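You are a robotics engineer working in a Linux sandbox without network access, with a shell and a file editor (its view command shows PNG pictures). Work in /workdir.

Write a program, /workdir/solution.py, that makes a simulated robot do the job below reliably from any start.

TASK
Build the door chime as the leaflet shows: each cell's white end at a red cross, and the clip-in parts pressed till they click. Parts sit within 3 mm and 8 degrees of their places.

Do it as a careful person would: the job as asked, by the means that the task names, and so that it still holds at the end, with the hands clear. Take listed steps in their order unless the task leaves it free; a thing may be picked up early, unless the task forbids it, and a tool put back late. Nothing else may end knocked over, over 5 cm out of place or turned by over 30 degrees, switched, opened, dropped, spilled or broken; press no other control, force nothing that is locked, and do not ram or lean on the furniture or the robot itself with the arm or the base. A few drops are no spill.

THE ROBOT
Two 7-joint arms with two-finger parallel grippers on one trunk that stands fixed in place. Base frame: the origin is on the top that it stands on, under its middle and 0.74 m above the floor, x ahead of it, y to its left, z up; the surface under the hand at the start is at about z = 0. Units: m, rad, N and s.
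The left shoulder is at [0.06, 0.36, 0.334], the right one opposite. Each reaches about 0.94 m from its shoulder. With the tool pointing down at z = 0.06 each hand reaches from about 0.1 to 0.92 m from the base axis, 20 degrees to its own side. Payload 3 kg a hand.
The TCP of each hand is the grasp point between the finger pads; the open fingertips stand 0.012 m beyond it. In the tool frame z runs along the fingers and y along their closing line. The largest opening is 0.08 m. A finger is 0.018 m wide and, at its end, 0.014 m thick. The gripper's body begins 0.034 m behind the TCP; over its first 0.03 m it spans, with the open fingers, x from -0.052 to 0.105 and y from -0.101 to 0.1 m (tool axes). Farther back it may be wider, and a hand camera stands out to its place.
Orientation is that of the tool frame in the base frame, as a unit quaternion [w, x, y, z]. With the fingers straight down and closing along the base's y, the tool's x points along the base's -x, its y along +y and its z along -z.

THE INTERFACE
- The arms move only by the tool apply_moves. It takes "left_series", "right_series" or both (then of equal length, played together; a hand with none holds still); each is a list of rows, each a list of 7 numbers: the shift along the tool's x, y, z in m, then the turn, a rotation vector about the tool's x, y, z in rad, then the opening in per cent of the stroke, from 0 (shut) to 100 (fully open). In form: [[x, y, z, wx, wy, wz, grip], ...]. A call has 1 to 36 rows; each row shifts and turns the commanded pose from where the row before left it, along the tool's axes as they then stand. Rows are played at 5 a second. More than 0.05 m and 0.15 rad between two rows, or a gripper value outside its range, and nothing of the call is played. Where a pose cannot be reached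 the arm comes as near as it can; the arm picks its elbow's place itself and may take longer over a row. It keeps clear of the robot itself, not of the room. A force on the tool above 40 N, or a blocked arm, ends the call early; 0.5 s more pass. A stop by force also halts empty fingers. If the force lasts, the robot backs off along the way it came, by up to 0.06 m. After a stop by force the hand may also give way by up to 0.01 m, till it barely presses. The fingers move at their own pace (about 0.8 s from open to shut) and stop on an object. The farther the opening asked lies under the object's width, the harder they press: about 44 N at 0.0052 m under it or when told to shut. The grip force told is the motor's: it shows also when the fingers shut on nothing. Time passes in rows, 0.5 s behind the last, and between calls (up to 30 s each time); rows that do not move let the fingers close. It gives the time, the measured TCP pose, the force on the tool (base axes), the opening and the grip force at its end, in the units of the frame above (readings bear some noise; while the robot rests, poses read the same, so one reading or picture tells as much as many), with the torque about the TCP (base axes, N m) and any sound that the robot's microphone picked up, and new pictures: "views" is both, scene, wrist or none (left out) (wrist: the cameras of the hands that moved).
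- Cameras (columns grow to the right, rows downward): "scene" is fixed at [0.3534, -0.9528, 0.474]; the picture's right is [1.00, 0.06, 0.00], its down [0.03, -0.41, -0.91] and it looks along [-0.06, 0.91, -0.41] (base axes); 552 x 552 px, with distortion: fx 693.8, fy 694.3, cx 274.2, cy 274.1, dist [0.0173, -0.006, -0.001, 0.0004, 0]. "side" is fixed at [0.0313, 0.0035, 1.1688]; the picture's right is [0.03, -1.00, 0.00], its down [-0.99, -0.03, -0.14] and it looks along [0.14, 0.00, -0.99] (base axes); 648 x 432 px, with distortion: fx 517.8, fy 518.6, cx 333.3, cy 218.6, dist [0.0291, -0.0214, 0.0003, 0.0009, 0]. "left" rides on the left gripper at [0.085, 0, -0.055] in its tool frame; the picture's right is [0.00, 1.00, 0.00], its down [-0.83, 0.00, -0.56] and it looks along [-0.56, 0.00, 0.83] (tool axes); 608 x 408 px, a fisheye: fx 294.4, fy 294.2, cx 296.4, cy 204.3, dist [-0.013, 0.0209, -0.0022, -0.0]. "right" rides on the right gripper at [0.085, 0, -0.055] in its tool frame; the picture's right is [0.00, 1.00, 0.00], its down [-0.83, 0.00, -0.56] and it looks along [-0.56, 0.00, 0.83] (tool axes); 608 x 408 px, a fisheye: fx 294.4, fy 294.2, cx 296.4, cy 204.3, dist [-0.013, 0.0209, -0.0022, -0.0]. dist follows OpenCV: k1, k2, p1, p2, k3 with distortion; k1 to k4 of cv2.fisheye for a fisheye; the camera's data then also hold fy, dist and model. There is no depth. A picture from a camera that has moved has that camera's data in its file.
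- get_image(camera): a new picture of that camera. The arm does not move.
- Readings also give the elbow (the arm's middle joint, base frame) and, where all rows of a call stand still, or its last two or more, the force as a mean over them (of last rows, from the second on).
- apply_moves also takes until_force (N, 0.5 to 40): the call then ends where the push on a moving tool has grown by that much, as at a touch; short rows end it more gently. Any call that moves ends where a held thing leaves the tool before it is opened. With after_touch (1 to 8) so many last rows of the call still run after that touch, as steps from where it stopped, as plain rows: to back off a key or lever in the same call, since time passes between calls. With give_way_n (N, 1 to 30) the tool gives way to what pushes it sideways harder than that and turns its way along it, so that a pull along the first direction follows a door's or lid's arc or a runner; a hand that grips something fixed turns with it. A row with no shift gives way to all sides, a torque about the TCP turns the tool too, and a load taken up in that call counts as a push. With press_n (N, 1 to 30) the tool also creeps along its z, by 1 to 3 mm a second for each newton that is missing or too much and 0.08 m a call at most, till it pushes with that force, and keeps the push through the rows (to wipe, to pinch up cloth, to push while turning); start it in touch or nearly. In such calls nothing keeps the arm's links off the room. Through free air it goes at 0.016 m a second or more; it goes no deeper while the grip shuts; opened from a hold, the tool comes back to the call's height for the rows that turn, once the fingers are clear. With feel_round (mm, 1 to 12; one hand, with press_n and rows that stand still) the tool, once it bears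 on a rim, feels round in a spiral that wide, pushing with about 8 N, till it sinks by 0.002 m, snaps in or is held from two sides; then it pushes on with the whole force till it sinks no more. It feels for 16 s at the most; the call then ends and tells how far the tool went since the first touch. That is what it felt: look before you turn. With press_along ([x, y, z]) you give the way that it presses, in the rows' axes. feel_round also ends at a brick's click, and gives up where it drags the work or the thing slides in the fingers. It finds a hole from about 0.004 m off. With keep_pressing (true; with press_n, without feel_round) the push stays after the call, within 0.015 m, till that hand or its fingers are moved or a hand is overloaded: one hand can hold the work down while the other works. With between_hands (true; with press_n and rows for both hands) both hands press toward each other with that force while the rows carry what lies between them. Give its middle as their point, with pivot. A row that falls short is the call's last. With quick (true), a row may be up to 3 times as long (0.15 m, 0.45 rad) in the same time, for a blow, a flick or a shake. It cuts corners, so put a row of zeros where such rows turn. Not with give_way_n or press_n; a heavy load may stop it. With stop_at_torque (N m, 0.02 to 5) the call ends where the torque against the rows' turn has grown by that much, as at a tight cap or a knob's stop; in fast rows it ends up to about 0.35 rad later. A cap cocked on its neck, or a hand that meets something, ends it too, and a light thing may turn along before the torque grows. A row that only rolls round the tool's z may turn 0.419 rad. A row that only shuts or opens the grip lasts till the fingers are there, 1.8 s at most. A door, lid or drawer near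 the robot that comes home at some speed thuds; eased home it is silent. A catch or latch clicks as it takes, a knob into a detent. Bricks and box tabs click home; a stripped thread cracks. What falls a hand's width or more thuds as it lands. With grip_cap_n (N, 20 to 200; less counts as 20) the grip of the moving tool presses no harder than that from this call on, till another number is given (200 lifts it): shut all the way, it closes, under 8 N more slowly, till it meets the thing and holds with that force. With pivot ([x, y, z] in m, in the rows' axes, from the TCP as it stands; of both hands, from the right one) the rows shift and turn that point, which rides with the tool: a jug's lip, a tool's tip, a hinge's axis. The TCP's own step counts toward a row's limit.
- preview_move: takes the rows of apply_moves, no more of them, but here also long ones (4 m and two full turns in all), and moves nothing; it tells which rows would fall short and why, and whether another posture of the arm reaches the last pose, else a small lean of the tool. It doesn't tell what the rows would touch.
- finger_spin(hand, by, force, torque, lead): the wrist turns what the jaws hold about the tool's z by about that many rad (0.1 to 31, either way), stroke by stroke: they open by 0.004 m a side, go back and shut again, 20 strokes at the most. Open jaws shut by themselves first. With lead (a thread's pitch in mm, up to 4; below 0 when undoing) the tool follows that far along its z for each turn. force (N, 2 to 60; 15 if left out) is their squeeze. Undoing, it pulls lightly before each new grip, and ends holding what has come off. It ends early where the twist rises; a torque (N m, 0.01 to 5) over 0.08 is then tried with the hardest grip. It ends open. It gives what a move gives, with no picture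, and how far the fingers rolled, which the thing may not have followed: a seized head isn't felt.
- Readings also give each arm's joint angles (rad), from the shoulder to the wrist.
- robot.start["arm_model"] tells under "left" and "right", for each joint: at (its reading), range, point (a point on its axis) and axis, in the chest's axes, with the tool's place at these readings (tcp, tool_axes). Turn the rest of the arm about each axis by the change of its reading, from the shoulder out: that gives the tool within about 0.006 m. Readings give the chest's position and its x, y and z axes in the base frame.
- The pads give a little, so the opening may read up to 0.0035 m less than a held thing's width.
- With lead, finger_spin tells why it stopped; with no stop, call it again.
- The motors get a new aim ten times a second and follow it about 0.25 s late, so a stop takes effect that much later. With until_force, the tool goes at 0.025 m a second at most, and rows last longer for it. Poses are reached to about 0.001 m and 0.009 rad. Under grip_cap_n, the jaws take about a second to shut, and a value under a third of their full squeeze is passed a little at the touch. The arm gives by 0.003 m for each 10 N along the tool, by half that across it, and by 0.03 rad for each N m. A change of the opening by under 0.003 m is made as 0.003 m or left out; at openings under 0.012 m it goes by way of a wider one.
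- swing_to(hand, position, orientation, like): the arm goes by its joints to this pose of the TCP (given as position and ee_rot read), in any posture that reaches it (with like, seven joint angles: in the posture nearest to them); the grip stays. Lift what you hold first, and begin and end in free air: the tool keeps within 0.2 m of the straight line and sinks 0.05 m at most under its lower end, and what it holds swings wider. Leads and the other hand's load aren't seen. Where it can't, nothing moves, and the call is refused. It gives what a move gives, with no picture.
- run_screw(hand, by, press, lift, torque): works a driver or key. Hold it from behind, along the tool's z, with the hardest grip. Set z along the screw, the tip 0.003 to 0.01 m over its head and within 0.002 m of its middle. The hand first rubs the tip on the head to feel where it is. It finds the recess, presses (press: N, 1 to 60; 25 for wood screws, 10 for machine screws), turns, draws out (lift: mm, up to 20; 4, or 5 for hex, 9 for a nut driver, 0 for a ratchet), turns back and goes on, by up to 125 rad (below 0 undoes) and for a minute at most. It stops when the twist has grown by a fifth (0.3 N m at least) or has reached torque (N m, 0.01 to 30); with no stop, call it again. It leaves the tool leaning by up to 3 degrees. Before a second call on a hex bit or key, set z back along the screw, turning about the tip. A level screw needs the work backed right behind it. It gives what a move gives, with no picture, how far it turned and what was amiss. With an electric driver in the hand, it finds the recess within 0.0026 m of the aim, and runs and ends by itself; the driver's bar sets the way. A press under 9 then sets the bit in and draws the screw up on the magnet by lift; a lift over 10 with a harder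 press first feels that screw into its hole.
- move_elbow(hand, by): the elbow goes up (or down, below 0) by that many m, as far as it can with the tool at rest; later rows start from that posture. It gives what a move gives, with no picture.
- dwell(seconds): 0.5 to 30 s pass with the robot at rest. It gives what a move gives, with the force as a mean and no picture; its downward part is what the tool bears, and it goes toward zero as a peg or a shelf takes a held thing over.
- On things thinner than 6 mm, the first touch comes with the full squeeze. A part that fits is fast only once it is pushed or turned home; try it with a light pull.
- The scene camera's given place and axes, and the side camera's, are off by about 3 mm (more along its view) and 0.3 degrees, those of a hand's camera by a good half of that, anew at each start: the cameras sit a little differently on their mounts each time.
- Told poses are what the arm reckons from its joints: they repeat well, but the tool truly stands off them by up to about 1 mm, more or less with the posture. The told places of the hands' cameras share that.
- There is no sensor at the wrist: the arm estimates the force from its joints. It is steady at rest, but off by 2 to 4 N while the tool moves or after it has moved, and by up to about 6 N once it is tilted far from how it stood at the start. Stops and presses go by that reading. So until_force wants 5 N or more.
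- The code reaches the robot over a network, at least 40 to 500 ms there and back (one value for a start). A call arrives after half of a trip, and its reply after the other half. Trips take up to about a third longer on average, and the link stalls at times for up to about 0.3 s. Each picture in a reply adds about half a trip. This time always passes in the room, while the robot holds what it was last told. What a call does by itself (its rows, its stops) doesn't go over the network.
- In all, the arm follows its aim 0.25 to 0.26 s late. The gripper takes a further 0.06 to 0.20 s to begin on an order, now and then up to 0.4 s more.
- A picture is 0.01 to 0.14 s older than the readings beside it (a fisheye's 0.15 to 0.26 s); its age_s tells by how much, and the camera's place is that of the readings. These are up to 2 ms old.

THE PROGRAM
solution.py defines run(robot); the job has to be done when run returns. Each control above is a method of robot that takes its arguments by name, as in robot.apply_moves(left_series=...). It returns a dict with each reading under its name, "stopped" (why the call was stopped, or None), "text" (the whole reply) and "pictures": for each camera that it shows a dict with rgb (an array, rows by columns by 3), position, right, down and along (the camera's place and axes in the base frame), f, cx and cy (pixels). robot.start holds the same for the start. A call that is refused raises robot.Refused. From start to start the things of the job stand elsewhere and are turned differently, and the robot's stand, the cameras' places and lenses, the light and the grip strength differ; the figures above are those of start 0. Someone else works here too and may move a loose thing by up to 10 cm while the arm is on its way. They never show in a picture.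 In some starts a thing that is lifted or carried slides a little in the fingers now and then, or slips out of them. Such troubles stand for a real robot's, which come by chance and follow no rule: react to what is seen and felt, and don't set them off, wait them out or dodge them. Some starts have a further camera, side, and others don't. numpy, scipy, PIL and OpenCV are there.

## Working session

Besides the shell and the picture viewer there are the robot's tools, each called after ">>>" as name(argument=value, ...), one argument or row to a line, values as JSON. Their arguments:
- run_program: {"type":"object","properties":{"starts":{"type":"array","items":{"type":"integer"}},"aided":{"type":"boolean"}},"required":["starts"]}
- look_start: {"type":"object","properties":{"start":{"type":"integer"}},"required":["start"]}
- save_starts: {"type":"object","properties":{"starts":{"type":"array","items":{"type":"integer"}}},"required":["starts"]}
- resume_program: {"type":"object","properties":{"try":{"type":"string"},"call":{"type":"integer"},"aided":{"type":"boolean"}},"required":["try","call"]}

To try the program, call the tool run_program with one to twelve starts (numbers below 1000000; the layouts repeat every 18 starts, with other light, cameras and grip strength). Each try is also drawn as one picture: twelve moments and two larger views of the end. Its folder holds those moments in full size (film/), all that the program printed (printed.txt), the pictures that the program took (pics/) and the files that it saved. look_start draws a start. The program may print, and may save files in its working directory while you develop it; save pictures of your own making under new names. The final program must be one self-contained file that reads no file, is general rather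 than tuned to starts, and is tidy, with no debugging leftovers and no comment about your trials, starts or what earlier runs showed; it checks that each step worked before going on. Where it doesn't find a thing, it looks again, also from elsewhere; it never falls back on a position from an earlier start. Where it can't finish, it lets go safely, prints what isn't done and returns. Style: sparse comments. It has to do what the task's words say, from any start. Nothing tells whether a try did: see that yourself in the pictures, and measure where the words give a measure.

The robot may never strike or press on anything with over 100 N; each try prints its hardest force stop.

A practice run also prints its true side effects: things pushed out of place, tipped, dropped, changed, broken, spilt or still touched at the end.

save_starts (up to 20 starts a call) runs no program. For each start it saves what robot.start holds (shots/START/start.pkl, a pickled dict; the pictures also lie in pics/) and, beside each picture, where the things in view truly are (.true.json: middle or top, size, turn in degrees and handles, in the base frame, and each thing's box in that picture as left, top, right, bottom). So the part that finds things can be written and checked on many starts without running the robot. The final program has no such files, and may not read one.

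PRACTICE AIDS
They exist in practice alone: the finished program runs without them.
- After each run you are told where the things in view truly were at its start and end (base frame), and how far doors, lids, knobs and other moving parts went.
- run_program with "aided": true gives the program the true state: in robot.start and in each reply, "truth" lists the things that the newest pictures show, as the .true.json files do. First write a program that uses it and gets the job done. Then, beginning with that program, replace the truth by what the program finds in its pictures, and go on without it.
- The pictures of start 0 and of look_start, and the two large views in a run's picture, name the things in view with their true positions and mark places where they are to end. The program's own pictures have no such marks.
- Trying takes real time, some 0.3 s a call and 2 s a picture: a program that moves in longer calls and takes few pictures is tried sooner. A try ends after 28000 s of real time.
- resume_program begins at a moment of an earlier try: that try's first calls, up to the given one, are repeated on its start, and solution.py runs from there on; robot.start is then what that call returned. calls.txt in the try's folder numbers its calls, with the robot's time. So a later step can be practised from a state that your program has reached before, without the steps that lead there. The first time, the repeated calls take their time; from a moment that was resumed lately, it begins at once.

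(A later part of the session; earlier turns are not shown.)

>>> run_program(
  starts=[59,70,72,73,74,76,78,81,82,85,87,89],
)

```text
start 59: the program ran to its end; ended at 1651 s after 725 calls; force stops 1, the hardest at 43 N; side effects: none; picture: runs/023_start59/film.png
truly, at the start (base frame, m): long tone bar middle [0.45, 0.505, 0.019], turned -90.0 degrees; short tone bar middle [0.5, 0.505, 0.019], turned -90.0 degrees; chime cell middle [0.472, 0.003, 0.017], turned 180.0 degrees; chime cell middle [0.472, -0.083, 0.017], turned 180.0 degrees; bar mount middle [0.507, 0.209, 0.008], turned -58.0 degrees; bar mount middle [0.399, 0.571, 0.008], turned -9.0 degrees; bar mount middle [0.499, 0.296, 0.008], turned 168.0 degrees; bar mount middle [0.56, 0.542, 0.008], turned 41.0 degrees; long resonator middle [0.154, 0.536, 0.01], turned -91.0 degrees; short resonator middle [0.285, 0.444, 0.01], turned -143.0 degrees; striker coil middle [0.146, 0.124, 0.012], turned 138.0 degrees; striker coil middle [0.498, -0.219, 0.012], turned -170.0 degrees; terminal block middle [0.53, -0.099, 0.007], turned -112.0 degrees; cell strap middle [0.395, -0.173, 0.006], turned 49.0 degrees; door chime leaflet middle [0.684, 0.138, 0.133], turned -93.0 degrees; chime back plate middle [0.345, 0.22, 0.022], turned -90.0 degrees
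truly, at the end (base frame, m): long tone bar middle [0.295, 0.219, 0.031], turned 90.0 degrees; short tone bar middle [0.394, 0.22, 0.031], turned 90.0 degrees; chime cell middle [0.365, 0.135, 0.02], turned 180.0 degrees; chime cell middle [0.325, 0.136, 0.02], turned 180.0 degrees; bar mount middle [0.394, 0.172, 0.019], turned -90.0 degrees; bar mount middle [0.295, 0.274, 0.019], turned 90.0 degrees; bar mount middle [0.294, 0.164, 0.019], turned -90.0 degrees; bar mount middle [0.395, 0.266, 0.019], turned -91.0 degrees; long resonator middle [0.268, 0.219, 0.024], turned -90.0 degrees; short resonator middle [0.421, 0.219, 0.024], turned -90.0 degrees; striker coil middle [0.267, 0.739, 0.012], turned -63.0 degrees; striker coil middle [0.345, 0.298, 0.024], turned -90.0 degrees; terminal block middle [0.344, 0.2, 0.018], turned 90.0 degrees; cell strap middle [0.344, 0.136, 0.04], turned -90.0 degrees
the fingers did not get the coil; trying again
the coil is not where it was; trying again
the coil does not go into its place; trying again
the left arm stopped: stopped in row 4 (left hand): the arm was blocked (arm near the robot's body); the commanded pose is now the measured one; trying again
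the short resonator is not where it was; trying again
the right arm stopped: stopped (right hand): the held thing left the tool; the commanded pose is now the measured one; trying again
no way for the left arm; trying again
no way for the left arm; trying again
no way for the left arm; trying again
no way for the left arm; trying again
the coil is not where it was; trying again
the left arm stopped: stopped (left hand): the held thing left the tool; the commanded pose is now the measured one; trying again
the left arm stopped: stopped in row 7 (left hand): the held thing left the tool; the commanded pose is now the measured one; trying again
GAVE UP 1 the left arm stopped: stopped in row 7 (left hand): the held thing left the tool; the commanded pose is now the measured one
the right arm stopped: stopped in row 13 (right hand): the held thing left the tool; the commanded pose is now the measured one; trying again
the long resonator met something on its way down; trying again
forced drop; trying again
left: ['coil']

start 70: the program ran to its end; ended at 1602 s after 677 calls; force stops 7, the hardest at 40 N; side effects: none; picture: runs/023_start70/film.png
truly, at the start (base frame, m): long tone bar middle [0.4, 0.255, 0.019], turned -90.0 degrees; short tone bar middle [0.45, 0.255, 0.019], turned -90.0 degrees; chime cell middle [0.422, -0.247, 0.017], turned 180.0 degrees; chime cell middle [0.422, -0.333, 0.017], turned 180.0 degrees; bar mount middle [0.162, 0.202, 0.008], turned 41.0 degrees; bar mount middle [0.447, 0.07, 0.008], turned -76.0 degrees; bar mount middle [0.355, 0.358, 0.008], turned -14.0 degrees; bar mount middle [0.145, 0.251, 0.008], turned 71.0 degrees; long resonator middle [0.279, 0.289, 0.01], turned 115.0 degrees; short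 resonator middle [0.185, 0.144, 0.01], turned 10.0 degrees; striker coil middle [0.099, -0.159, 0.012], turned -38.0 degrees; striker coil middle [0.315, -0.408, 0.012], turned -157.0 degrees; terminal block middle [0.442, -0.153, 0.007], turned -114.0 degrees; cell strap middle [0.27, -0.254, 0.006], turned -61.0 degrees; door chime leaflet middle [0.643, -0.062, 0.133], turned -90.0 degrees; tape measure middle [0.67, -0.61, 0.033], turned -75.0 degrees
truly, at the end (base frame, m): 
the right arm stopped: stopped in row 10 (right hand): the held thing left the tool; the commanded pose is now the measured one; trying again
the left arm stopped: stopped in row 4 (left hand): the held thing left the tool; the commanded pose is now the measured one; trying again
the coil is not where it was; trying again
the left arm stopped: stopped in row 17 (left hand): the held thing left the tool; the commanded pose is now the measured one; trying again
no way to bring the coil to its place; trying again
no way to bring the coil to its place; trying again
no way to bring the coil to its place; trying again
no way to bring the coil to its place; trying again
no way to bring the coil to its place; trying again
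no way to bring the coil to its place; trying again
GAVE UP 1 no way to bring the coil to its place
the terminal block has slid in the fingers; trying again
forced drop; trying again
the cell has slid in the fingers; trying again
the strap is not where it was; trying again
forced drop; trying again
the right arm stopped: stopped (right hand): the held thing left the tool; the commanded pose is now the measured one; trying again
the fingers met something on their way to the long tone bar; trying again
the fingers met something on their way to the long tone bar; trying again
the fingers met something on their way to the long tone bar; trying again
the fingers met something on their way to the long tone bar; trying again
the fingers met something on their way to the long tone bar; trying again
the fingers met something on their way to the long tone bar; trying again
the fingers met something on their way to the long tone bar; trying again
GAVE UP 12 the fingers met something on their way to the long tone bar
left: ['coil', 'long tone bar']

start 72: the program ran to its end; ended at 2263 s after 821 calls; force stops 2, the hardest at 45 N; side effects: none; picture: runs/023_start72/film.png
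truly, at the start (base frame, m): long tone bar middle [0.35, 0.305, 0.019], turned -90.0 degrees; short tone bar middle [0.4, 0.305, 0.019], turned -90.0 degrees; chime cell middle [0.372, -0.197, 0.017], turned 180.0 degrees; chime cell middle [0.372, -0.283, 0.017], turned 180.0 degrees; bar mount middle [0.381, 0.185, 0.008], turned 45.0 degrees; bar mount middle [0.293, 0.22, 0.008], turned -30.0 degrees; bar mount middle [0.207, 0.31, 0.008], turned -2.0 degrees; bar mount middle [0.232, 0.41, 0.008], turned 13.0 degrees; long resonator middle [0.43, 0.043, 0.01], turned -103.0 degrees; short resonator middle [0.113, 0.238, 0.01], turned -137.0 degrees; striker coil middle [0.44, -0.204, 0.012], turned 7.0 degrees; striker coil middle [0.249, -0.404, 0.012], turned 33.0 degrees; terminal block middle [0.148, -0.245, 0.007], turned -36.0 degrees; cell strap middle [0.235, -0.233, 0.006], turned 124.0 degrees; door chime leaflet middle [0.591, 0.02, 0.133], turned -92.0 degrees; chime back plate middle [0.245, 0.02, 0.022], turned -90.0 degrees
truly, at the end (base frame, m): long tone bar middle [0.321, 0.293, 0.002], turned -90.0 degrees; short tone bar middle [0.296, 0.018, 0.031], turned 90.0 degrees; chime cell middle [0.266, -0.065, 0.02], turned 180.0 degrees; chime cell middle [0.224, -0.065, 0.02], turned -1.0 degrees; bar mount middle [0.196, 0.073, 0.019], turned 90.0 degrees; bar mount middle [0.196, -0.037, 0.019], turned -90.0 degrees; bar mount middle [0.296, 0.064, 0.019], turned -91.0 degrees; bar mount middle [0.296, -0.029, 0.019], turned -90.0 degrees; long resonator middle [0.17, 0.018, 0.024], turned 90.0 degrees; short resonator middle [0.323, 0.017, 0.024], turned -90.0 degrees; striker coil middle [0.247, 0.097, 0.024], turned -90.0 degrees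; striker coil middle [0.246, 0.045, 0.024], turned -90.0 degrees; terminal block middle [0.246, -0.001, 0.018], turned -90.0 degrees; cell strap middle [0.245, -0.065, 0.04], turned -90.0 degrees
the short resonator is not where it was; trying again
the short resonator met something on its way down; trying again
forced drop; trying again
the long tone bar is not where it was; trying again
the long tone bar is not where it was; trying again
the long tone bar is not where it was; trying again
no long tone bar is to be seen; trying again
the long tone bar is not where it was; trying again
no long tone bar is to be seen; trying again
no long tone bar is to be seen; trying again
the long tone bar is not where it was; trying again
GAVE UP 12 the long tone bar is not where it was
left: ['long tone bar']

start 73: the program ran to its end; ended at 1508 s after 586 calls; force stops 1, the hardest at 40 N; side effects: none; picture: runs/023_start73/film.png
truly, at the start (base frame, m): long tone bar middle [0.45, 0.505, 0.019], turned -90.0 degrees; short tone bar middle [0.5, 0.505, 0.019], turned -90.0 degrees; chime cell middle [0.472, 0.003, 0.017], turned 180.0 degrees; chime cell middle [0.472, -0.083, 0.017], turned 180.0 degrees; bar mount middle [0.617, 0.47, 0.008], turned 116.0 degrees; bar mount middle [0.418, 0.39, 0.008], turned 108.0 degrees; bar mount middle [0.526, 0.345, 0.008], turned 12.0 degrees; bar mount middle [0.268, 0.639, 0.008], turned -66.0 degrees; long resonator middle [0.272, 0.53, 0.01], turned -141.0 degrees; short resonator middle [0.388, 0.467, 0.01], turned -111.0 degrees; striker coil middle [0.407, -0.128, 0.012], turned -13.0 degrees; striker coil middle [0.351, 0.005, 0.012], turned -35.0 degrees; terminal block middle [0.21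, -0.228, 0.007], turned -37.0 degrees; cell strap middle [0.555, -0.081, 0.006], turned -86.0 degrees; door chime leaflet middle [0.679, 0.173, 0.133], turned -89.0 degrees; chime back plate middle [0.345, 0.22, 0.022], turned -90.0 degrees
truly, at the end (base frame, m): long tone bar middle [0.294, 0.217, 0.032], turned 89.0 degrees; short tone bar middle [0.397, 0.22, 0.031], turned -90.0 degrees; chime cell middle [0.366, 0.137, 0.02], turned 180.0 degrees; chime cell middle [0.325, 0.137, 0.02], turned 0.0 degrees; bar mount middle [0.397, 0.266, 0.019], turned -90.0 degrees; bar mount middle [0.297, 0.275, 0.019], turned 90.0 degrees; bar mount middle [0.297, 0.164, 0.019], turned -90.0 degrees; bar mount middle [0.397, 0.172, 0.019], turned -90.0 degrees; long resonator middle [0.27, 0.22, 0.024], turned -90.0 degrees; short resonator middle [0.423, 0.219, 0.024], turned -90.0 degrees; striker coil middle [0.347, 0.246, 0.024], turned 90.0 degrees; striker coil middle [0.347, 0.298, 0.024], turned -90.0 degrees; terminal block middle [0.347, 0.2, 0.018], turned -90.0 degrees; cell strap middle [0.346, 0.136, 0.04], turned 90.0 degrees
the coil is not where it was; trying again
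the left arm stopped: stopped in row 3 (left hand): the held thing left the tool; the commanded pose is now the measured one; trying again
the coil has slid in the fingers; trying again
the coil is not where it was; trying again
the left arm stopped: stopped in row 3 (left hand): the held thing left the tool; the commanded pose is now the measured one; trying again
the coil is not where it was; trying again
the left arm stopped: stopped in row 13 (left hand): the held thing left the tool; the commanded pose is now the measured one; trying again
the terminal block is not where it was; trying again
forced drop; trying again
the short resonator is not where it was; trying again
the right arm stopped: stopped in row 3 (right hand): the held thing left the tool; the commanded pose is now the measured one; trying again
the left arm stopped: stopped in row 17 (left hand): the held thing left the tool; the commanded pose is now the measured one; trying again
forced drop; trying again
no hand gets at the fallen long tone bar; trying again
no hand gets at the fallen long tone bar; trying again
no hand gets at the fallen long tone bar; trying again
no hand gets at the fallen long tone bar; trying again
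no hand gets at the fallen long tone bar; trying again
no hand gets at the fallen long tone bar; trying again
no hand gets at the fallen long tone bar; trying again
no hand gets at the fallen long tone bar; trying again
GAVE UP 12 no hand gets at the fallen long tone bar
the left arm stopped: stopped in row 6 (left hand): the held thing left the tool; the commanded pose is now the measured one; trying again
the left arm stopped: stopped in row 1 (left hand): the force on the tool passed its limit at 40 N (the readings are from after the stop); the commanded pose is now the measured one; trying again
the short tone bar is not where it was; trying again
left: ['long tone bar']

start 74: the program ran to its end; ended at 2744 s after 1155 calls; force stops 4, the hardest at 47 N; side effects: chime cell1 on the floor; picture: runs/023_start74/film.png
truly, at the start (base frame, m): long tone bar middle [0.4, 0.155, 0.019], turned -90.0 degrees; short tone bar middle [0.45, 0.155, 0.019], turned -90.0 degrees; chime cell middle [0.422, -0.347, 0.017], turned 180.0 degrees; chime cell middle [0.422, -0.433, 0.017], turned 180.0 degrees; bar mount middle [0.119, -0.118, 0.008], turned 34.0 degrees; bar mount middle [0.451, -0.093, 0.008], turned 30.0 degrees; bar mount middle [0.338, 0.134, 0.008], turned 177.0 degrees; bar mount middle [0.295, 0.129, 0.008], turned -52.0 degrees; long resonator middle [0.177, 0.066, 0.01], turned -23.0 degrees; short resonator middle [0.146, 0.243, 0.01], turned -169.0 degrees; striker coil middle [0.471, -0.222, 0.012], turned 41.0 degrees; striker coil middle [0.319, -0.421, 0.012], turned -114.0 degrees; terminal block middle [0.333, -0.503, 0.007], turned -16.0 degrees; cell strap middle [0.467, -0.487, 0.006], turned -89.0 degrees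; door chime leaflet middle [0.646, -0.132, 0.133], turned -87.0 degrees; tape measure middle [0.67, -0.71, 0.033], turned -75.0 degrees
truly, at the end (base frame, m): long tone bar middle [0.4, 0.155, 0.019], turned -90.0 degrees; short tone bar middle [0.45, 0.155, 0.019], turned -90.0 degrees; chime cell middle [0.471, -0.001, 0.013], turned -120.0 degrees; chime cell middle [0.257, -0.774, -0.727], turned -145.0 degrees; bar mount middle [0.119, -0.118, 0.008], turned 34.0 degrees; bar mount middle [0.451, -0.093, 0.008], turned 30.0 degrees; bar mount middle [0.338, 0.134, 0.008], turned 177.0 degrees; bar mount middle [0.295, 0.129, 0.008], turned -52.0 degrees; long resonator middle [0.333, -0.341, 0.017], turned -29.0 degrees; short resonator middle [0.491, 0.38, 0.017], turned 29.0 degrees; striker coil middle [0.237, -0.52, 0.022], turned -85.0 degrees; striker coil middle [0.242, -0.571, 0.022], turned -85.0 degrees; terminal block middle [0.245, -0.617, 0.016], turned -85.0 degrees; cell strap middle [0.55, 0.16, 0.006], turned -151.0 degrees
g the bar mount to its place; trying again
no way to bring the bar mount to its place; trying again
no way to bring the bar mount to its place; trying again
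no way to bring the bar mount to its place; trying again
no way to bring the bar mount to its place; trying again
no way to bring the bar mount to its place; trying again
no way to bring the bar mount to its place; trying again
no way to bring the bar mount to its place; trying again
no way to bring the bar mount to its place; trying again
GAVE UP 10 no way to bring the bar mount to its place
no way to bring the bar mount to its place; trying again
no way to bring the bar mount to its place; trying again
no way to bring the bar mount to its place; trying again
no way to bring the bar mount to its place; trying again
no way to bring the bar mount to its place; trying again
no way to bring the bar mount to its place; trying again
no way to bring the bar mount to its place; trying again
no way to bring the bar mount to its place; trying again
no way to bring the bar mount to its place; trying again
GAVE UP 11 no way to bring the bar mount to its place
no way to bring the long tone bar to its place; trying again
no way to bring the long tone bar to its place; trying again
no way to bring the long tone bar to its place; trying again
no way to bring the long tone bar to its place; trying again
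no way to bring the long tone bar to its place; trying again
no way to bring the long tone bar to its place; trying again
no way to bring the long tone bar to its place; trying again
no way to bring the long tone bar to its place; trying again
no way to bring the long tone bar to its place; trying again
GAVE UP 12 no way to bring the long tone bar to its place
no way to bring the short tone bar to its place; trying again
no way to bring the short tone bar to its place; trying again
no way to bring the short tone bar to its place; trying again
no way to bring the short tone bar to its place; trying again
no way to bring the short tone bar to its place; trying again
no way to bring the short tone bar to its place; trying again
no way to bring the short tone bar to its place; trying again
no way to bring the short tone bar to its place; trying again
no way to bring the short tone bar to its place; trying again
GAVE UP 13 no way to bring the short tone bar to its place
left: ['cell', 'cell', 'strap', 'long resonator', 'short resonator', 'bar mount', 'bar mount', 'bar mount', 'bar mount', 'long tone bar', 'short tone bar']

start 76: the program ran to its end; ended at 1233 s after 471 calls; force stops 0; side effects: none; picture: runs/023_start76/film.png
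truly, at the start (base frame, m): long tone bar middle [0.45, 0.305, 0.019], turned -90.0 degrees; short tone bar middle [0.5, 0.305, 0.019], turned -90.0 degrees; chime cell middle [0.472, -0.197, 0.017], turned 180.0 degrees; chime cell middle [0.472, -0.283, 0.017], turned 180.0 degrees; bar mount middle [0.221, 0.345, 0.008], turned -92.0 degrees; bar mount middle [0.57, 0.258, 0.008], turned -90.0 degrees; bar mount middle [0.51, 0.084, 0.008], turned 43.0 degrees; bar mount middle [0.278, 0.19, 0.008], turned -163.0 degrees; long resonator middle [0.358, 0.392, 0.01], turned 165.0 degrees; short resonator middle [0.601, 0.323, 0.01], turned 104.0 degrees; striker coil middle [0.333, -0.215, 0.012], turned -62.0 degrees; striker coil middle [0.215, -0.37, 0.012], turned 2.0 degrees; terminal block middle [0.355, -0.413, 0.007], turned 111.0 degrees; cell strap middle [0.529, -0.159, 0.006], turned -168.0 degrees; door chime leaflet middle [0.68, -0.039, 0.133], turned -88.0 degrees
truly, at the end (base frame, m): long tone bar middle [0.294, 0.019, 0.031], turned 90.0 degrees; short tone bar middle [0.516, 0.223, 0.009], turned -114.0 degrees; chime cell middle [0.322, -0.063, 0.02], turned 0.0 degrees; chime cell middle [0.364, -0.064, 0.02], turned -180.0 degrees; bar mount middle [0.394, 0.067, 0.019], turned -90.0 degrees; bar mount middle [0.294, -0.035, 0.019], turned -90.0 degrees; bar mount middle [0.294, 0.075, 0.019], turned 90.0 degrees; bar mount middle [0.394, -0.027, 0.019], turned -90.0 degrees; long resonator middle [0.267, 0.02, 0.024], turned 90.0 degrees; short resonator middle [0.42, 0.02, 0.024], turned -90.0 degrees; striker coil middle [0.344, 0.099, 0.024], turned -90.0 degrees; striker coil middle [0.344, 0.047, 0.024], turned -90.0 degrees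; terminal block middle [0.344, 0.001, 0.018], turned -90.0 degrees; cell strap middle [0.344, -0.063, 0.04], turned 90.0 degrees
the coil is not where it was; trying again
the coil is not where it was; trying again
forced drop; trying again
the left arm stopped: stopped in row 28 (left hand): the held thing left the tool; the commanded pose is now the measured one; trying again
the right arm stopped: stopped in row 27 (right hand): the held thing left the tool; the commanded pose is now the measured one; trying again
forced drop; trying again
the right arm stopped: stopped in row 7 (right hand): the held thing left the tool; the commanded pose is now the measured one; trying again
the short tone bar is not where it was; trying again
the short tone bar is not where it was; trying again
the short tone bar is not where it was; trying again
the short tone bar is not where it was; trying again
the short tone bar is not where it was; trying again
the short tone bar is not where it was; trying again
the short tone bar is not where it was; trying again
GAVE UP 13 the short tone bar is not where it was
left: ['short tone bar']

start 78: the program ran to its end; ended at 1544 s after 541 calls; force stops 1, the hardest at 44 N; side effects: none; picture: runs/023_start78/film.png
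truly, at the start (base frame, m): long tone bar middle [0.4, 0.305, 0.019], turned -90.0 degrees; short tone bar middle [0.45, 0.305, 0.019], turned -90.0 degrees; chime cell middle [0.422, -0.197, 0.017], turned 180.0 degrees; chime cell middle [0.422, -0.283, 0.017], turned 180.0 degrees; bar mount middle [0.431, 0.165, 0.008], turned -176.0 degrees; bar mount middle [0.428, 0.079, 0.008], turned 131.0 degrees; bar mount middle [0.32, 0.238, 0.008], turned 15.0 degrees; bar mount middle [0.482, 0.118, 0.008], turned 71.0 degrees; long resonator middle [0.229, 0.361, 0.01], turned 113.0 degrees; short resonator middle [0.342, 0.304, 0.01], turned -105.0 degrees; striker coil middle [0.217, -0.202, 0.012], turned -121.0 degrees; striker coil middle [0.277, -0.361, 0.012], turned -3.0 degrees; terminal block middle [0.473, -0.084, 0.007], turned 57.0 degrees; cell strap middle [0.498, -0.211, 0.006], turned 176.0 degrees; door chime leaflet middle [0.624, 0.009, 0.133], turned -89.0 degrees; chime back plate middle [0.295, 0.02, 0.022], turned -90.0 degrees
truly, at the end (base frame, m): long tone bar middle [0.359, 0.194, 0.002], turned -172.0 degrees; short tone bar middle [0.345, 0.018, 0.031], turned 90.0 degrees; chime cell middle [0.317, -0.066, 0.02], turned -179.0 degrees; chime cell middle [0.276, -0.066, 0.02], turned 1.0 degrees; bar mount middle [0.245, 0.072, 0.019], turned 90.0 degrees; bar mount middle [0.246, -0.038, 0.019], turned -89.0 degrees; bar mount middle [0.345, 0.064, 0.019], turned -90.0 degrees; bar mount middle [0.346, -0.03, 0.019], turned -90.0 degrees; long resonator middle [0.219, 0.017, 0.024], turned -90.0 degrees; short resonator middle [0.372, 0.017, 0.024], turned -90.0 degrees; striker coil middle [0.295, 0.096, 0.024], turned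 -90.0 degrees; striker coil middle [0.295, 0.044, 0.024], turned -90.0 degrees; terminal block middle [0.295, -0.002, 0.018], turned -90.0 degrees; cell strap middle [0.296, -0.066, 0.04], turned 90.0 degrees
forced drop; trying again
forced drop; trying again
the fingers met something on their way to the long tone bar; trying again
the fingers met something on their way to the long tone bar; trying again
the fingers met something on their way to the long tone bar; trying again
the long tone bar is not where it was; trying again
the fingers met something on their way to the long tone bar; trying again
the long tone bar is not where it was; trying again
the fingers met something on their way to the long tone bar; trying again
the fingers met something on their way to the long tone bar; trying again
GAVE UP 12 the fingers met something on their way to the long tone bar
left: ['long tone bar']

start 81: the program ran to its end; ended at 1146 s after 446 calls; force stops 2, the hardest at 40 N; side effects: none; picture: runs/023_start81/film.png
truly, at the start (base frame, m): long tone bar middle [0.45, 0.255, 0.019], turned -90.0 degrees; short tone bar middle [0.5, 0.255, 0.019], turned -90.0 degrees; chime cell middle [0.472, -0.247, 0.017], turned 180.0 degrees; chime cell middle [0.472, -0.333, 0.017], turned 180.0 degrees; bar mount middle [0.58, 0.291, 0.008], turned 117.0 degrees; bar mount middle [0.405, 0.172, 0.008], turned 109.0 degrees; bar mount middle [0.504, 0.079, 0.008], turned -30.0 degrees; bar mount middle [0.21, 0.051, 0.008], turned -26.0 degrees; long resonator middle [0.219, 0.296, 0.01], turned -88.0 degrees; short resonator middle [0.328, 0.271, 0.01], turned 175.0 degrees; striker coil middle [0.318, -0.365, 0.012], turned -87.0 degrees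; striker coil middle [0.31, -0.498, 0.012], turned 103.0 degrees; terminal block middle [0.499, -0.097, 0.007], turned -61.0 degrees; cell strap middle [0.399, -0.23, 0.006], turned -122.0 degrees; door chime leaflet middle [0.669, -0.059, 0.133], turned -81.0 degrees; chime back plate middle [0.345, -0.03, 0.022], turned -90.0 degrees
truly, at the end (base frame, m): long tone bar middle [0.293, -0.033, 0.031], turned 90.0 degrees; short tone bar middle [0.485, 0.244, 0.017], turned -97.0 degrees; chime cell middle [0.362, -0.116, 0.02], turned 0.0 degrees; chime cell middle [0.322, -0.115, 0.02], turned 0.0 degrees; bar mount middle [0.393, -0.08, 0.019], turned -91.0 degrees; bar mount middle [0.293, -0.088, 0.019], turned -90.0 degrees; bar mount middle [0.393, 0.014, 0.019], turned 90.0 degrees; bar mount middle [0.293, 0.023, 0.019], turned 89.0 degrees; long resonator middle [0.465, -0.532, 0.042], turned 30.0 degrees; short resonator middle [0.419, -0.033, 0.024], turned -90.0 degrees; striker coil middle [0.343, -0.006, 0.024], turned -90.0 degrees; striker coil middle [0.343, 0.046, 0.024], turned -90.0 degrees; terminal block middle [0.343, -0.052, 0.018], turned -90.0 degrees; cell strap middle [0.343, -0.116, 0.04], turned -91.0 degrees
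forced drop; trying again
the fingers did not get the cell; trying again
the strap has slid in the fingers; trying again
the long resonator is not where it was; trying again
the long resonator is not where it was; trying again
the long resonator is not where it was; trying again
the long resonator is not where it was; trying again
the long resonator is not where it was; trying again
the long resonator is not where it was; trying again
the long resonator is not where it was; trying again
the long resonator is not where it was; trying again
the long resonator is not where it was; trying again
GAVE UP 6 the long resonator is not where it was
the bar mount has slipped out of the fingers; trying again
forced drop; trying again
no hand gets at the fallen short tone bar; trying again
no hand gets at the fallen short tone bar; trying again
no hand gets at the fallen short tone bar; trying again
no hand gets at the fallen short tone bar; trying again
no hand gets at the fallen short tone bar; trying again
no hand gets at the fallen short tone bar; trying again
no hand gets at the fallen short tone bar; trying again
no hand gets at the fallen short tone bar; trying again
GAVE UP 13 no hand gets at the fallen short tone bar
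left: ['long resonator', 'short tone bar']

start 82: the program ran to its end; ended at 1070 s after 442 calls; force stops 0; side effects: none; picture: runs/023_start82/film.png
truly, at the start (base frame, m): long tone bar middle [0.35, 0.255, 0.019], turned -90.0 degrees; short tone bar middle [0.4, 0.255, 0.019], turned -90.0 degrees; chime cell middle [0.372, -0.247, 0.017], turned 180.0 degrees; chime cell middle [0.372, -0.333, 0.017], turned 180.0 degrees; bar mount middle [0.266, 0.147, 0.008], turned 18.0 degrees; bar mount middle [0.38, 0.388, 0.008], turned 6.0 degrees; bar mount middle [0.093, 0.065, 0.008], turned 126.0 degrees; bar mount middle [0.128, 0.194, 0.008], turned -15.0 degrees; long resonator middle [0.525, 0.304, 0.01], turned -121.0 degrees; short resonator middle [0.22, 0.286, 0.01], turned -61.0 degrees; striker coil middle [0.237, -0.412, 0.012], turned -175.0 degrees; striker coil middle [0.446, -0.4, 0.012], turned -4.0 degrees; terminal block middle [0.335, -0.408, 0.007], turned 4.0 degrees; cell strap middle [0.421, -0.158, 0.006], turned -94.0 degrees; door chime leaflet middle [0.583, -0.107, 0.133], turned -85.0 degrees; chime back plate middle [0.245, -0.03, 0.022], turned -90.0 degrees
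truly, at the end (base frame, m): long tone bar middle [0.196, -0.029, 0.031], turned 90.0 degrees; short tone bar middle [0.296, -0.03, 0.031], turned 90.0 degrees; chime cell middle [0.267, -0.113, 0.02], turned 180.0 degrees; chime cell middle [0.225, -0.112, 0.02], turned 0.0 degrees; bar mount middle [0.196, 0.026, 0.019], turned 90.0 degrees; bar mount middle [0.296, 0.017, 0.019], turned -90.0 degrees; bar mount middle [0.196, -0.084, 0.019], turned -90.0 degrees; bar mount middle [0.296, -0.077, 0.019], turned -90.0 degrees; long resonator middle [0.17, -0.029, 0.024], turned 90.0 degrees; short resonator middle [0.323, -0.03, 0.024], turned -90.0 degrees; striker coil middle [0.246, -0.002, 0.024], turned -90.0 degrees; striker coil middle [0.247, 0.05, 0.024], turned -90.0 degrees; terminal block middle [0.246, -0.048, 0.018], turned -90.0 degrees; cell strap middle [0.246, -0.112, 0.04], turned 90.0 degrees
forced drop; trying again
left: []

start 85: the program ran to its end; ended at 1339 s after 497 calls; force stops 0; side effects: none; picture: runs/023_start85/film.png
truly, at the start (base frame, m): long tone bar middle [0.45, 0.205, 0.019], turned -90.0 degrees; short tone bar middle [0.5, 0.205, 0.019], turned -90.0 degrees; chime cell middle [0.472, -0.297, 0.017], turned 180.0 degrees; chime cell middle [0.472, -0.383, 0.017], turned 180.0 degrees; bar mount middle [0.33, 0.239, 0.008], turned -97.0 degrees; bar mount middle [0.555, 0.266, 0.008], turned -16.0 degrees; bar mount middle [0.401, 0.317, 0.008], turned 155.0 degrees; bar mount middle [0.587, 0.152, 0.008], turned 143.0 degrees; long resonator middle [0.334, 0.109, 0.01], turned 26.0 degrees; short resonator middle [0.243, 0.269, 0.01], turned -60.0 degrees; striker coil middle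 [0.426, -0.567, 0.012], turned -154.0 degrees; striker coil middle [0.505, -0.109, 0.012], turned -138.0 degrees; terminal block middle [0.376, -0.412, 0.007], turned 175.0 degrees; cell strap middle [0.551, -0.395, 0.006], turned 113.0 degrees; door chime leaflet middle [0.664, -0.105, 0.133], turned -91.0 degrees; chime back plate middle [0.345, -0.08, 0.022], turned -90.0 degrees
truly, at the end (base frame, m): long tone bar middle [0.293, -0.082, 0.031], turned -90.0 degrees; short tone bar middle [0.393, -0.082, 0.031], turned 90.0 degrees; chime cell middle [0.321, -0.165, 0.02], turned 0.0 degrees; chime cell middle [0.366, -0.165, 0.02], turned -180.0 degrees; bar mount middle [0.293, -0.137, 0.019], turned -90.0 degrees; bar mount middle [0.293, -0.027, 0.019], turned 90.0 degrees; bar mount middle [0.393, -0.128, 0.019], turned -90.0 degrees; bar mount middle [0.393, -0.034, 0.019], turned -90.0 degrees; long resonator middle [0.267, -0.082, 0.024], turned -90.0 degrees; short resonator middle [0.42, -0.081, 0.024], turned -90.0 degrees; striker coil middle [0.343, -0.003, 0.024], turned -89.0 degrees; striker coil middle [0.343, -0.055, 0.024], turned -90.0 degrees; terminal block middle [0.343, -0.101, 0.018], turned -90.0 degrees; cell strap middle [0.343, -0.165, 0.04], turned -90.0 degrees
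forced drop; trying again
no way for the left arm; trying again
no way for the left arm; trying again
no way for the left arm; trying again
forced drop; trying again
left: []

start 87: the program ran to its end; ended at 1392 s after 457 calls; force stops 2, the hardest at 40 N; side effects: none; picture: runs/023_start87/film.png
truly, at the start (base frame, m): long tone bar middle [0.45, 0.305, 0.019], turned -90.0 degrees; short tone bar middle [0.5, 0.305, 0.019], turned -90.0 degrees; chime cell middle [0.472, -0.197, 0.017], turned 180.0 degrees; chime cell middle [0.472, -0.283, 0.017], turned 180.0 degrees; bar mount middle [0.532, 0.201, 0.008], turned -19.0 degrees; bar mount middle [0.362, 0.238, 0.008], turned 90.0 degrees; bar mount middle [0.664, 0.246, 0.008], turned 154.0 degrees; bar mount middle [0.398, 0.194, 0.008], turned 146.0 degrees; long resonator middle [0.271, 0.317, 0.01], turned 64.0 degrees; short resonator middle [0.366, 0.337, 0.01], turned 115.0 degrees; striker coil middle [0.62, -0.296, 0.012], turned 141.0 degrees; striker coil middle [0.518, -0.08, 0.012], turned 143.0 degrees; terminal block middle [0.396, -0.276, 0.007], turned -92.0 degrees; cell strap middle [0.382, -0.402, 0.006], turned -73.0 degrees; door chime leaflet middle [0.686, -0.023, 0.133], turned -92.0 degrees; chime back plate middle [0.345, 0.02, 0.022], turned -90.0 degrees
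truly, at the end (base frame, m): long tone bar middle [0.295, 0.019, 0.031], turned -90.0 degrees; short tone bar middle [0.395, 0.019, 0.031], turned 90.0 degrees; chime cell middle [0.324, -0.064, 0.02], turned 0.0 degrees; chime cell middle [0.367, -0.064, 0.02], turned 180.0 degrees; bar mount middle [0.295, 0.075, 0.019], turned 90.0 degrees; bar mount middle [0.395, -0.028, 0.019], turned 90.0 degrees; bar mount middle [0.395, 0.066, 0.019], turned 90.0 degrees; bar mount middle [0.295, -0.036, 0.019], turned -91.0 degrees; long resonator middle [0.269, 0.019, 0.024], turned -90.0 degrees; short resonator middle [0.422, 0.019, 0.024], turned -90.0 degrees; striker coil middle [0.345, 0.046, 0.024], turned -90.0 degrees; striker coil middle [0.345, 0.098, 0.024], turned -90.0 degrees; terminal block middle [0.345, 0.0, 0.018], turned 90.0 degrees; cell strap middle [0.345, -0.064, 0.04], turned 89.0 degrees
the right arm stopped: stopped in row 3 (right hand): the held thing left the tool; the commanded pose is now the measured one; trying again
the right arm stopped: stopped in row 8 (right hand): the held thing left the tool; the commanded pose is now the measured one; trying again
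the cell has slid in the fingers; trying again
the bar mount has slid in the fingers; trying again
the bar mount has slid in the fingers; trying again
forced drop; trying again
left: []

start 89: the program ran to its end; ended at 1624 s after 634 calls; force stops 2, the hardest at 41 N; side effects: none; picture: runs/023_start89/film.png
truly, at the start (base frame, m): long tone bar middle [0.45, 0.255, 0.019], turned -90.0 degrees; short tone bar middle [0.5, 0.255, 0.019], turned -90.0 degrees; chime cell middle [0.472, -0.247, 0.017], turned 180.0 degrees; chime cell middle [0.472, -0.333, 0.017], turned 180.0 degrees; bar mount middle [0.543, 0.303, 0.008], turned -70.0 degrees; bar mount middle [0.165, 0.006, 0.008], turned -46.0 degrees; bar mount middle [0.217, 0.203, 0.008], turned -25.0 degrees; bar mount middle [0.55, 0.124, 0.008], turned 58.0 degrees; long resonator middle [0.53, -0.003, 0.01], turned 31.0 degrees; short resonator middle [0.339, 0.165, 0.01], turned 18.0 degrees; striker coil middle [0.582, -0.379, 0.012], turned 37.0 degrees; striker coil middle [0.607, -0.263, 0.012], turned 73.0 degrees; terminal block middle [0.5, -0.151, 0.007], turned -70.0 degrees; cell strap middle [0.207, -0.296, 0.006], turned 26.0 degrees; door chime leaflet middle [0.701, -0.008, 0.133], turned -91.0 degrees; chime back plate middle [0.345, -0.03, 0.022], turned -90.0 degrees
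truly, at the end (base frame, m): long tone bar middle [0.293, -0.03, 0.031], turned 89.0 degrees; short tone bar middle [0.486, 0.252, 0.017], turned -93.0 degrees; chime cell middle [0.164, -0.34, 0.013], turned 25.0 degrees; chime cell middle [0.364, -0.112, 0.02], turned 179.0 degrees; bar mount middle [0.292, -0.084, 0.019], turned -91.0 degrees; bar mount middle [0.293, 0.026, 0.019], turned 89.0 degrees; bar mount middle [0.393, 0.017, 0.019], turned -91.0 degrees; bar mount middle [0.392, -0.077, 0.019], turned -91.0 degrees; long resonator middle [0.266, -0.029, 0.024], turned -91.0 degrees; short resonator middle [0.419, -0.03, 0.024], turned -91.0 degrees; striker coil middle [0.344, 0.049, 0.024], turned -91.0 degrees; striker coil middle [0.343, -0.003, 0.024], turned -91.0 degrees; terminal block middle [0.343, -0.049, 0.018], turned 89.0 degrees; cell strap middle [0.135, -0.329, 0.006], turned 24.0 degrees
the right arm stopped: stopped in row 1 (right hand): the held thing left the tool; the commanded pose is now the measured one; trying again
the terminal block has slid in the fingers; trying again
forced drop; trying again
no way to bring the cell to its place; trying again
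no way to bring the cell to its place; trying again
no way to bring the cell to its place; trying again
no way to bring the cell to its place; trying again
no way to bring the cell to its place; trying again
no way to bring the cell to its place; trying again
no way to bring the cell to its place; trying again
no way to bring the cell to its place; trying again
no way to bring the cell to its place; trying again
GAVE UP 4 no way to bring the cell to its place
the strap is not where it was; trying again
no way to bring the strap to its place; trying again
no way to bring the strap to its place; trying again
no way to bring the strap to its place; trying again
no way to bring the strap to its place; trying again
no way to bring the strap to its place; trying again
no way to bring the strap to its place; trying again
no way to bring the strap to its place; trying again
no way to bring the strap to its place; trying again
GAVE UP 5 no way to bring the strap to its place
the left arm stopped: stopped (left hand): the held thing left the tool; the commanded pose is now the measured one; trying again
the right arm stopped: stopped in row 3 (right hand): the held thing left the tool; the commanded pose is now the measured one; trying again
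forced drop; trying again
the short tone bar is not where it was; trying again
the short tone bar is not where it was; trying again
the short tone bar is not where it was; trying again
the short tone bar is not where it was; trying again
the short tone bar is not where it was; trying again
the short tone bar is not where it was; trying again
the short tone bar is not where it was; trying again
the short tone bar is not where it was; trying again
GAVE UP 13 the short tone bar is not where it was
left: ['cell', 'strap', 'short tone bar']
```

```bash
cd /workdir; cat lg.sh; awk '/move cell/{p=1} p' runs/023_start74/log.txt | grep -v "\. swing" | cut -c1-190 | head -90
```

```text
#!/bin/bash
sed -e 's/stop: stopped in row \([0-9]*\) ([a-z]* hand): the force on the tool changed[^|]*|/touch r\1/' -e 's/ heard: None |//' -e 's/ real [0-9]* cpu [0-9]*//' "$1" | awk '/\[v[0-9]+\]/{v=$2" "substr($3,1,1); next} {print $0 (v?"   "v:""); v=""}' | cut -c1-${W:-175}
 336.1 move cell right (421.1 -432.9 16.9 mm) (0 0 1) -> (314.9 -214.7 7.0 mm) (0 0 1) True
 338.3   [v042] right real 1534 cpu 52
 338.3 locate [0.3 0.2 -0.0 mm | 0.0 -0.0 -0.1 deg] 0.905
 341.5 at part [0.5 0.2 -0.6 mm | -0.2 0.1 -0.0 deg]
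 342.9   [v043] right real 1551 cpu 52
 342.9 width -0.0023
 342.9 hold [0.1 0.6 -0.0 mm | 0.0 -0.0 0.1 deg] 0.688
 358.2 FORCED DROP cell 0.806 (315.7 -215.1 88.0 mm)
 360.9     ! travel raised forced drop
 360.9 PRINT forced drop; trying again
 371.0   [v044] right real 1666 cpu 53
 373.3   [v045] right real 1677 cpu 53
 373.3 inspect cell <cell (0 0 1) 0.872 0.161 1 False>
 388.3   [v046] left real 1725 cpu 54
 388.3 inspect cell <cell (0 0 1) 0.848 0.203 0.425 True>
 391.0   [v047] left real 1735 cpu 54
 391.0 inspect cell <cell (0 0 1) 0.848 0.145 0.246 True>
 409.7   [v048] right real 1795 cpu 56
 409.7 locate [-0.2 -0.3 0.7 mm | -1.1 -2.1 -1.0 deg] 0.816
 412.7 at part [0.3 0.4 -0.5 mm | 0.2 0.3 -0.1 deg]
 414.3 width 0.0073
 415.2    stop: stopped in row 2 (right hand): the force on the tool passed its limit at 40 N (the readings are from after the stop); the commanded pose is now the measured one | heard: None
 415.2 PRINT the right arm stopped: stopped in row 2 (right hand): the force on the tool passed its limit at 40 N (the readings are from after the stop); the commanded pose is now the measur
 444.2   [v049] right real 1984 cpu 56
 446.9    stop: stopped in row 10 (right hand): the force on the tool changed by as much as was asked; the commanded pose now lies on the row's line, as far along as the tool got | heard: No
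 446.9 put [0.3 -0.3 15.1 mm | 0.1 -0.0 0.0 deg]
 456.1   [v050] right real 2053 cpu 57
 459.2    stop: stopped in row 11 (right hand): the force on the tool changed by as much as was asked; the commanded pose now lies on the row's line, as far along as the tool got | heard: No
 459.2 put [-1.0 -0.7 7.9 mm | -0.2 -0.1 0.1 deg]
 470.0   [v051] right real 2105 cpu 57
 470.0 plate [0.0 0.1 0.1 mm | 0.0 -0.0 0.3 deg] 0.0259
 470.0 plate [-17.9 -4.6 -0.0 mm | -0.0 -0.0 -0.0 deg] 0.0708
 470.0 plate [-164.1 139.9 0.0 mm | -0.0 0.0 -53.2 deg] 0.0631
 470.0 move cell right (422.0 -346.9 16.9 mm) (0 0 1) -> (314.9 -214.7 7.0 mm) (0 0 1) True
 475.6   [v052] right real 2125 cpu 61
 475.6 locate [0.1 1.4 -0.0 mm | 0.0 0.0 1.0 deg] 0.979
 478.8 at part [0.2 0.4 -0.4 mm | 0.0 -0.3 0.0 deg]
 480.5   [v053] right real 2142 cpu 61
 480.5 width -0.0023
 480.5 hold [0.7 0.2 0.0 mm | 0.0 0.0 -0.0 deg] 0.901
 486.1    refused right [0.03, 0.1, 0.22, -2.52, 0.84, 2.91, -0.62] [-0.13, 0.22, 0.6, -2.51, 1.7, 3.28, -1.3] it found no way there; nothing moved
 492.9   [v054] right real 2196 cpu 61
 492.9 hold [0.1 0.0 -0.0 mm | -0.0 -0.0 -0.0 deg] 0.93
 492.9 plate [-0.0 -1.9 -0.1 mm | -0.0 0.0 -1.1 deg] 0.0145
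 492.9 plate [34.1 2.4 0.0 mm | -0.0 0.0 -8.7 deg] 0.0278
 492.9 PRINT the back plate is not where it was; trying again
 508.3   [v055] right real 2261 cpu 66
 511.4 put [0.7 -0.9 0.3 mm | -0.2 -0.0 0.0 deg]
 514.9   [v056] right real 2282 cpu 66
 514.9 plate [-2.3 -4.0 -0.0 mm | -0.0 0.0 0.5 deg] 0.0156
 514.9 plate [19.0 -17.9 0.0 mm | -0.0 -0.0 0.1 deg] 0.0773
 514.9 plate [-112.9 -183.3 -0.0 mm | 0.0 -0.0 6.0 deg] 0.0468
 525.5   [v057] right real 2319 cpu 72
 525.5 inspect cell <cell (0 0 1) 0.789 0.197 0.283 True>
 528.5   [v058] right real 2329 cpu 73
 528.5 inspect cell <cell (0 0 1) 0.634 0.202 0.479 True>
 528.5 move cell right (268.9 -679.7 17.6 mm) (0 0 1) -> (470.0 0.0 -0.1 mm) (0 0 1) False
 533.1   [v059] right real 2345 cpu 75
 533.1 locate [0.8 0.6 0.2 mm | 1.4 -2.9 0.9 deg] 0.775
 536.3    stop: stopped in row 12 (right hand): the force on the tool changed by as much as was asked; the commanded pose now lies on the row's line, as far along as the tool got | heard: No
 536.3 at part [0.4 -0.3 7.7 mm | -0.2 -0.0 -0.1 deg]
 536.3 PRINT the fingers met something on their way to the cell; trying again
 540.9   [v060] right real 2371 cpu 75
 549.3   [v061] right real 2401 cpu 81
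 549.3 inspect cell <cell (0 0 1) 0.712 0.198 0.265 True>
 552.4   [v062] right real 2412 cpu 82
 552.4 inspect cell <cell (0 0 1) 0.604 0.205 1 True>
 552.4 move cell right (268.8 -679.7 17.5 mm) (0 0 1) -> (470.0 0.0 -0.1 mm) (0 0 1) False
 558.6   [v063] right real 2430 cpu 84
 558.6 locate [0.9 0.7 1.4 mm | 0.5 -1.5 0.6 deg] 0.756
 560.7    stop: stopped in row 7 (right hand): the force on the tool changed by as much as was asked; the commanded pose now lies on the row's line, as far along as the tool got | heard: Non
 560.7 at part [0.4 -0.3 30.7 mm | -0.1 0.3 -0.3 deg]
 560.7 PRINT the fingers met something on their way to the cell; trying again
 564.3   [v064] right real 2452 cpu 84
 571.9   [v065] right real 2477 cpu 89
 571.9 inspect cell None
 577.4   [v066] right real 2495 cpu 90
 577.4 inspect cell <cell (0 0 1) 0.607 0.152 0.228 True>
 577.4 move cell right (269.2 -679.9 18.8 mm) (0 0 1) -> (470.0 0.0 -0.1 mm) (0 0 1) False
 581.3   [v067] right real 2509 cpu 92
 581.3 locate [1.1 -0.8 -0.1 mm | -0.4 -7.3 0.2 deg] 0.669
 583.6    stop: stopped in row 8 (right hand): the force on the tool passed its limit at 40 N (the readings are from after the stop); the commanded pose is now the measured one | heard: None
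 583.6 at part [-0.2 0.3 34.6 mm | -0.0 -0.0 0.1 deg]
 583.6 PRINT the fingers met something on their way to the cell; trying again
 587.8   [v068] right real 2532 cpu 92
 595.2   [v069] right real 2555 cpu 95
 595.2 inspect cell <cell (0 0 1) 0.823 0.205 1 False>
 595.2 move cell right (422.0 -347.2 16.9 mm) (0 0 1) -> (470.0 0.0 -0.1 mm) (0 0 1) False
 600.7   [v070] right real 2571 cpu 97
 600.7 locate [0.7 0.3 -0.0 mm | -0.0 -0.0 0.2 deg] 0.958
```

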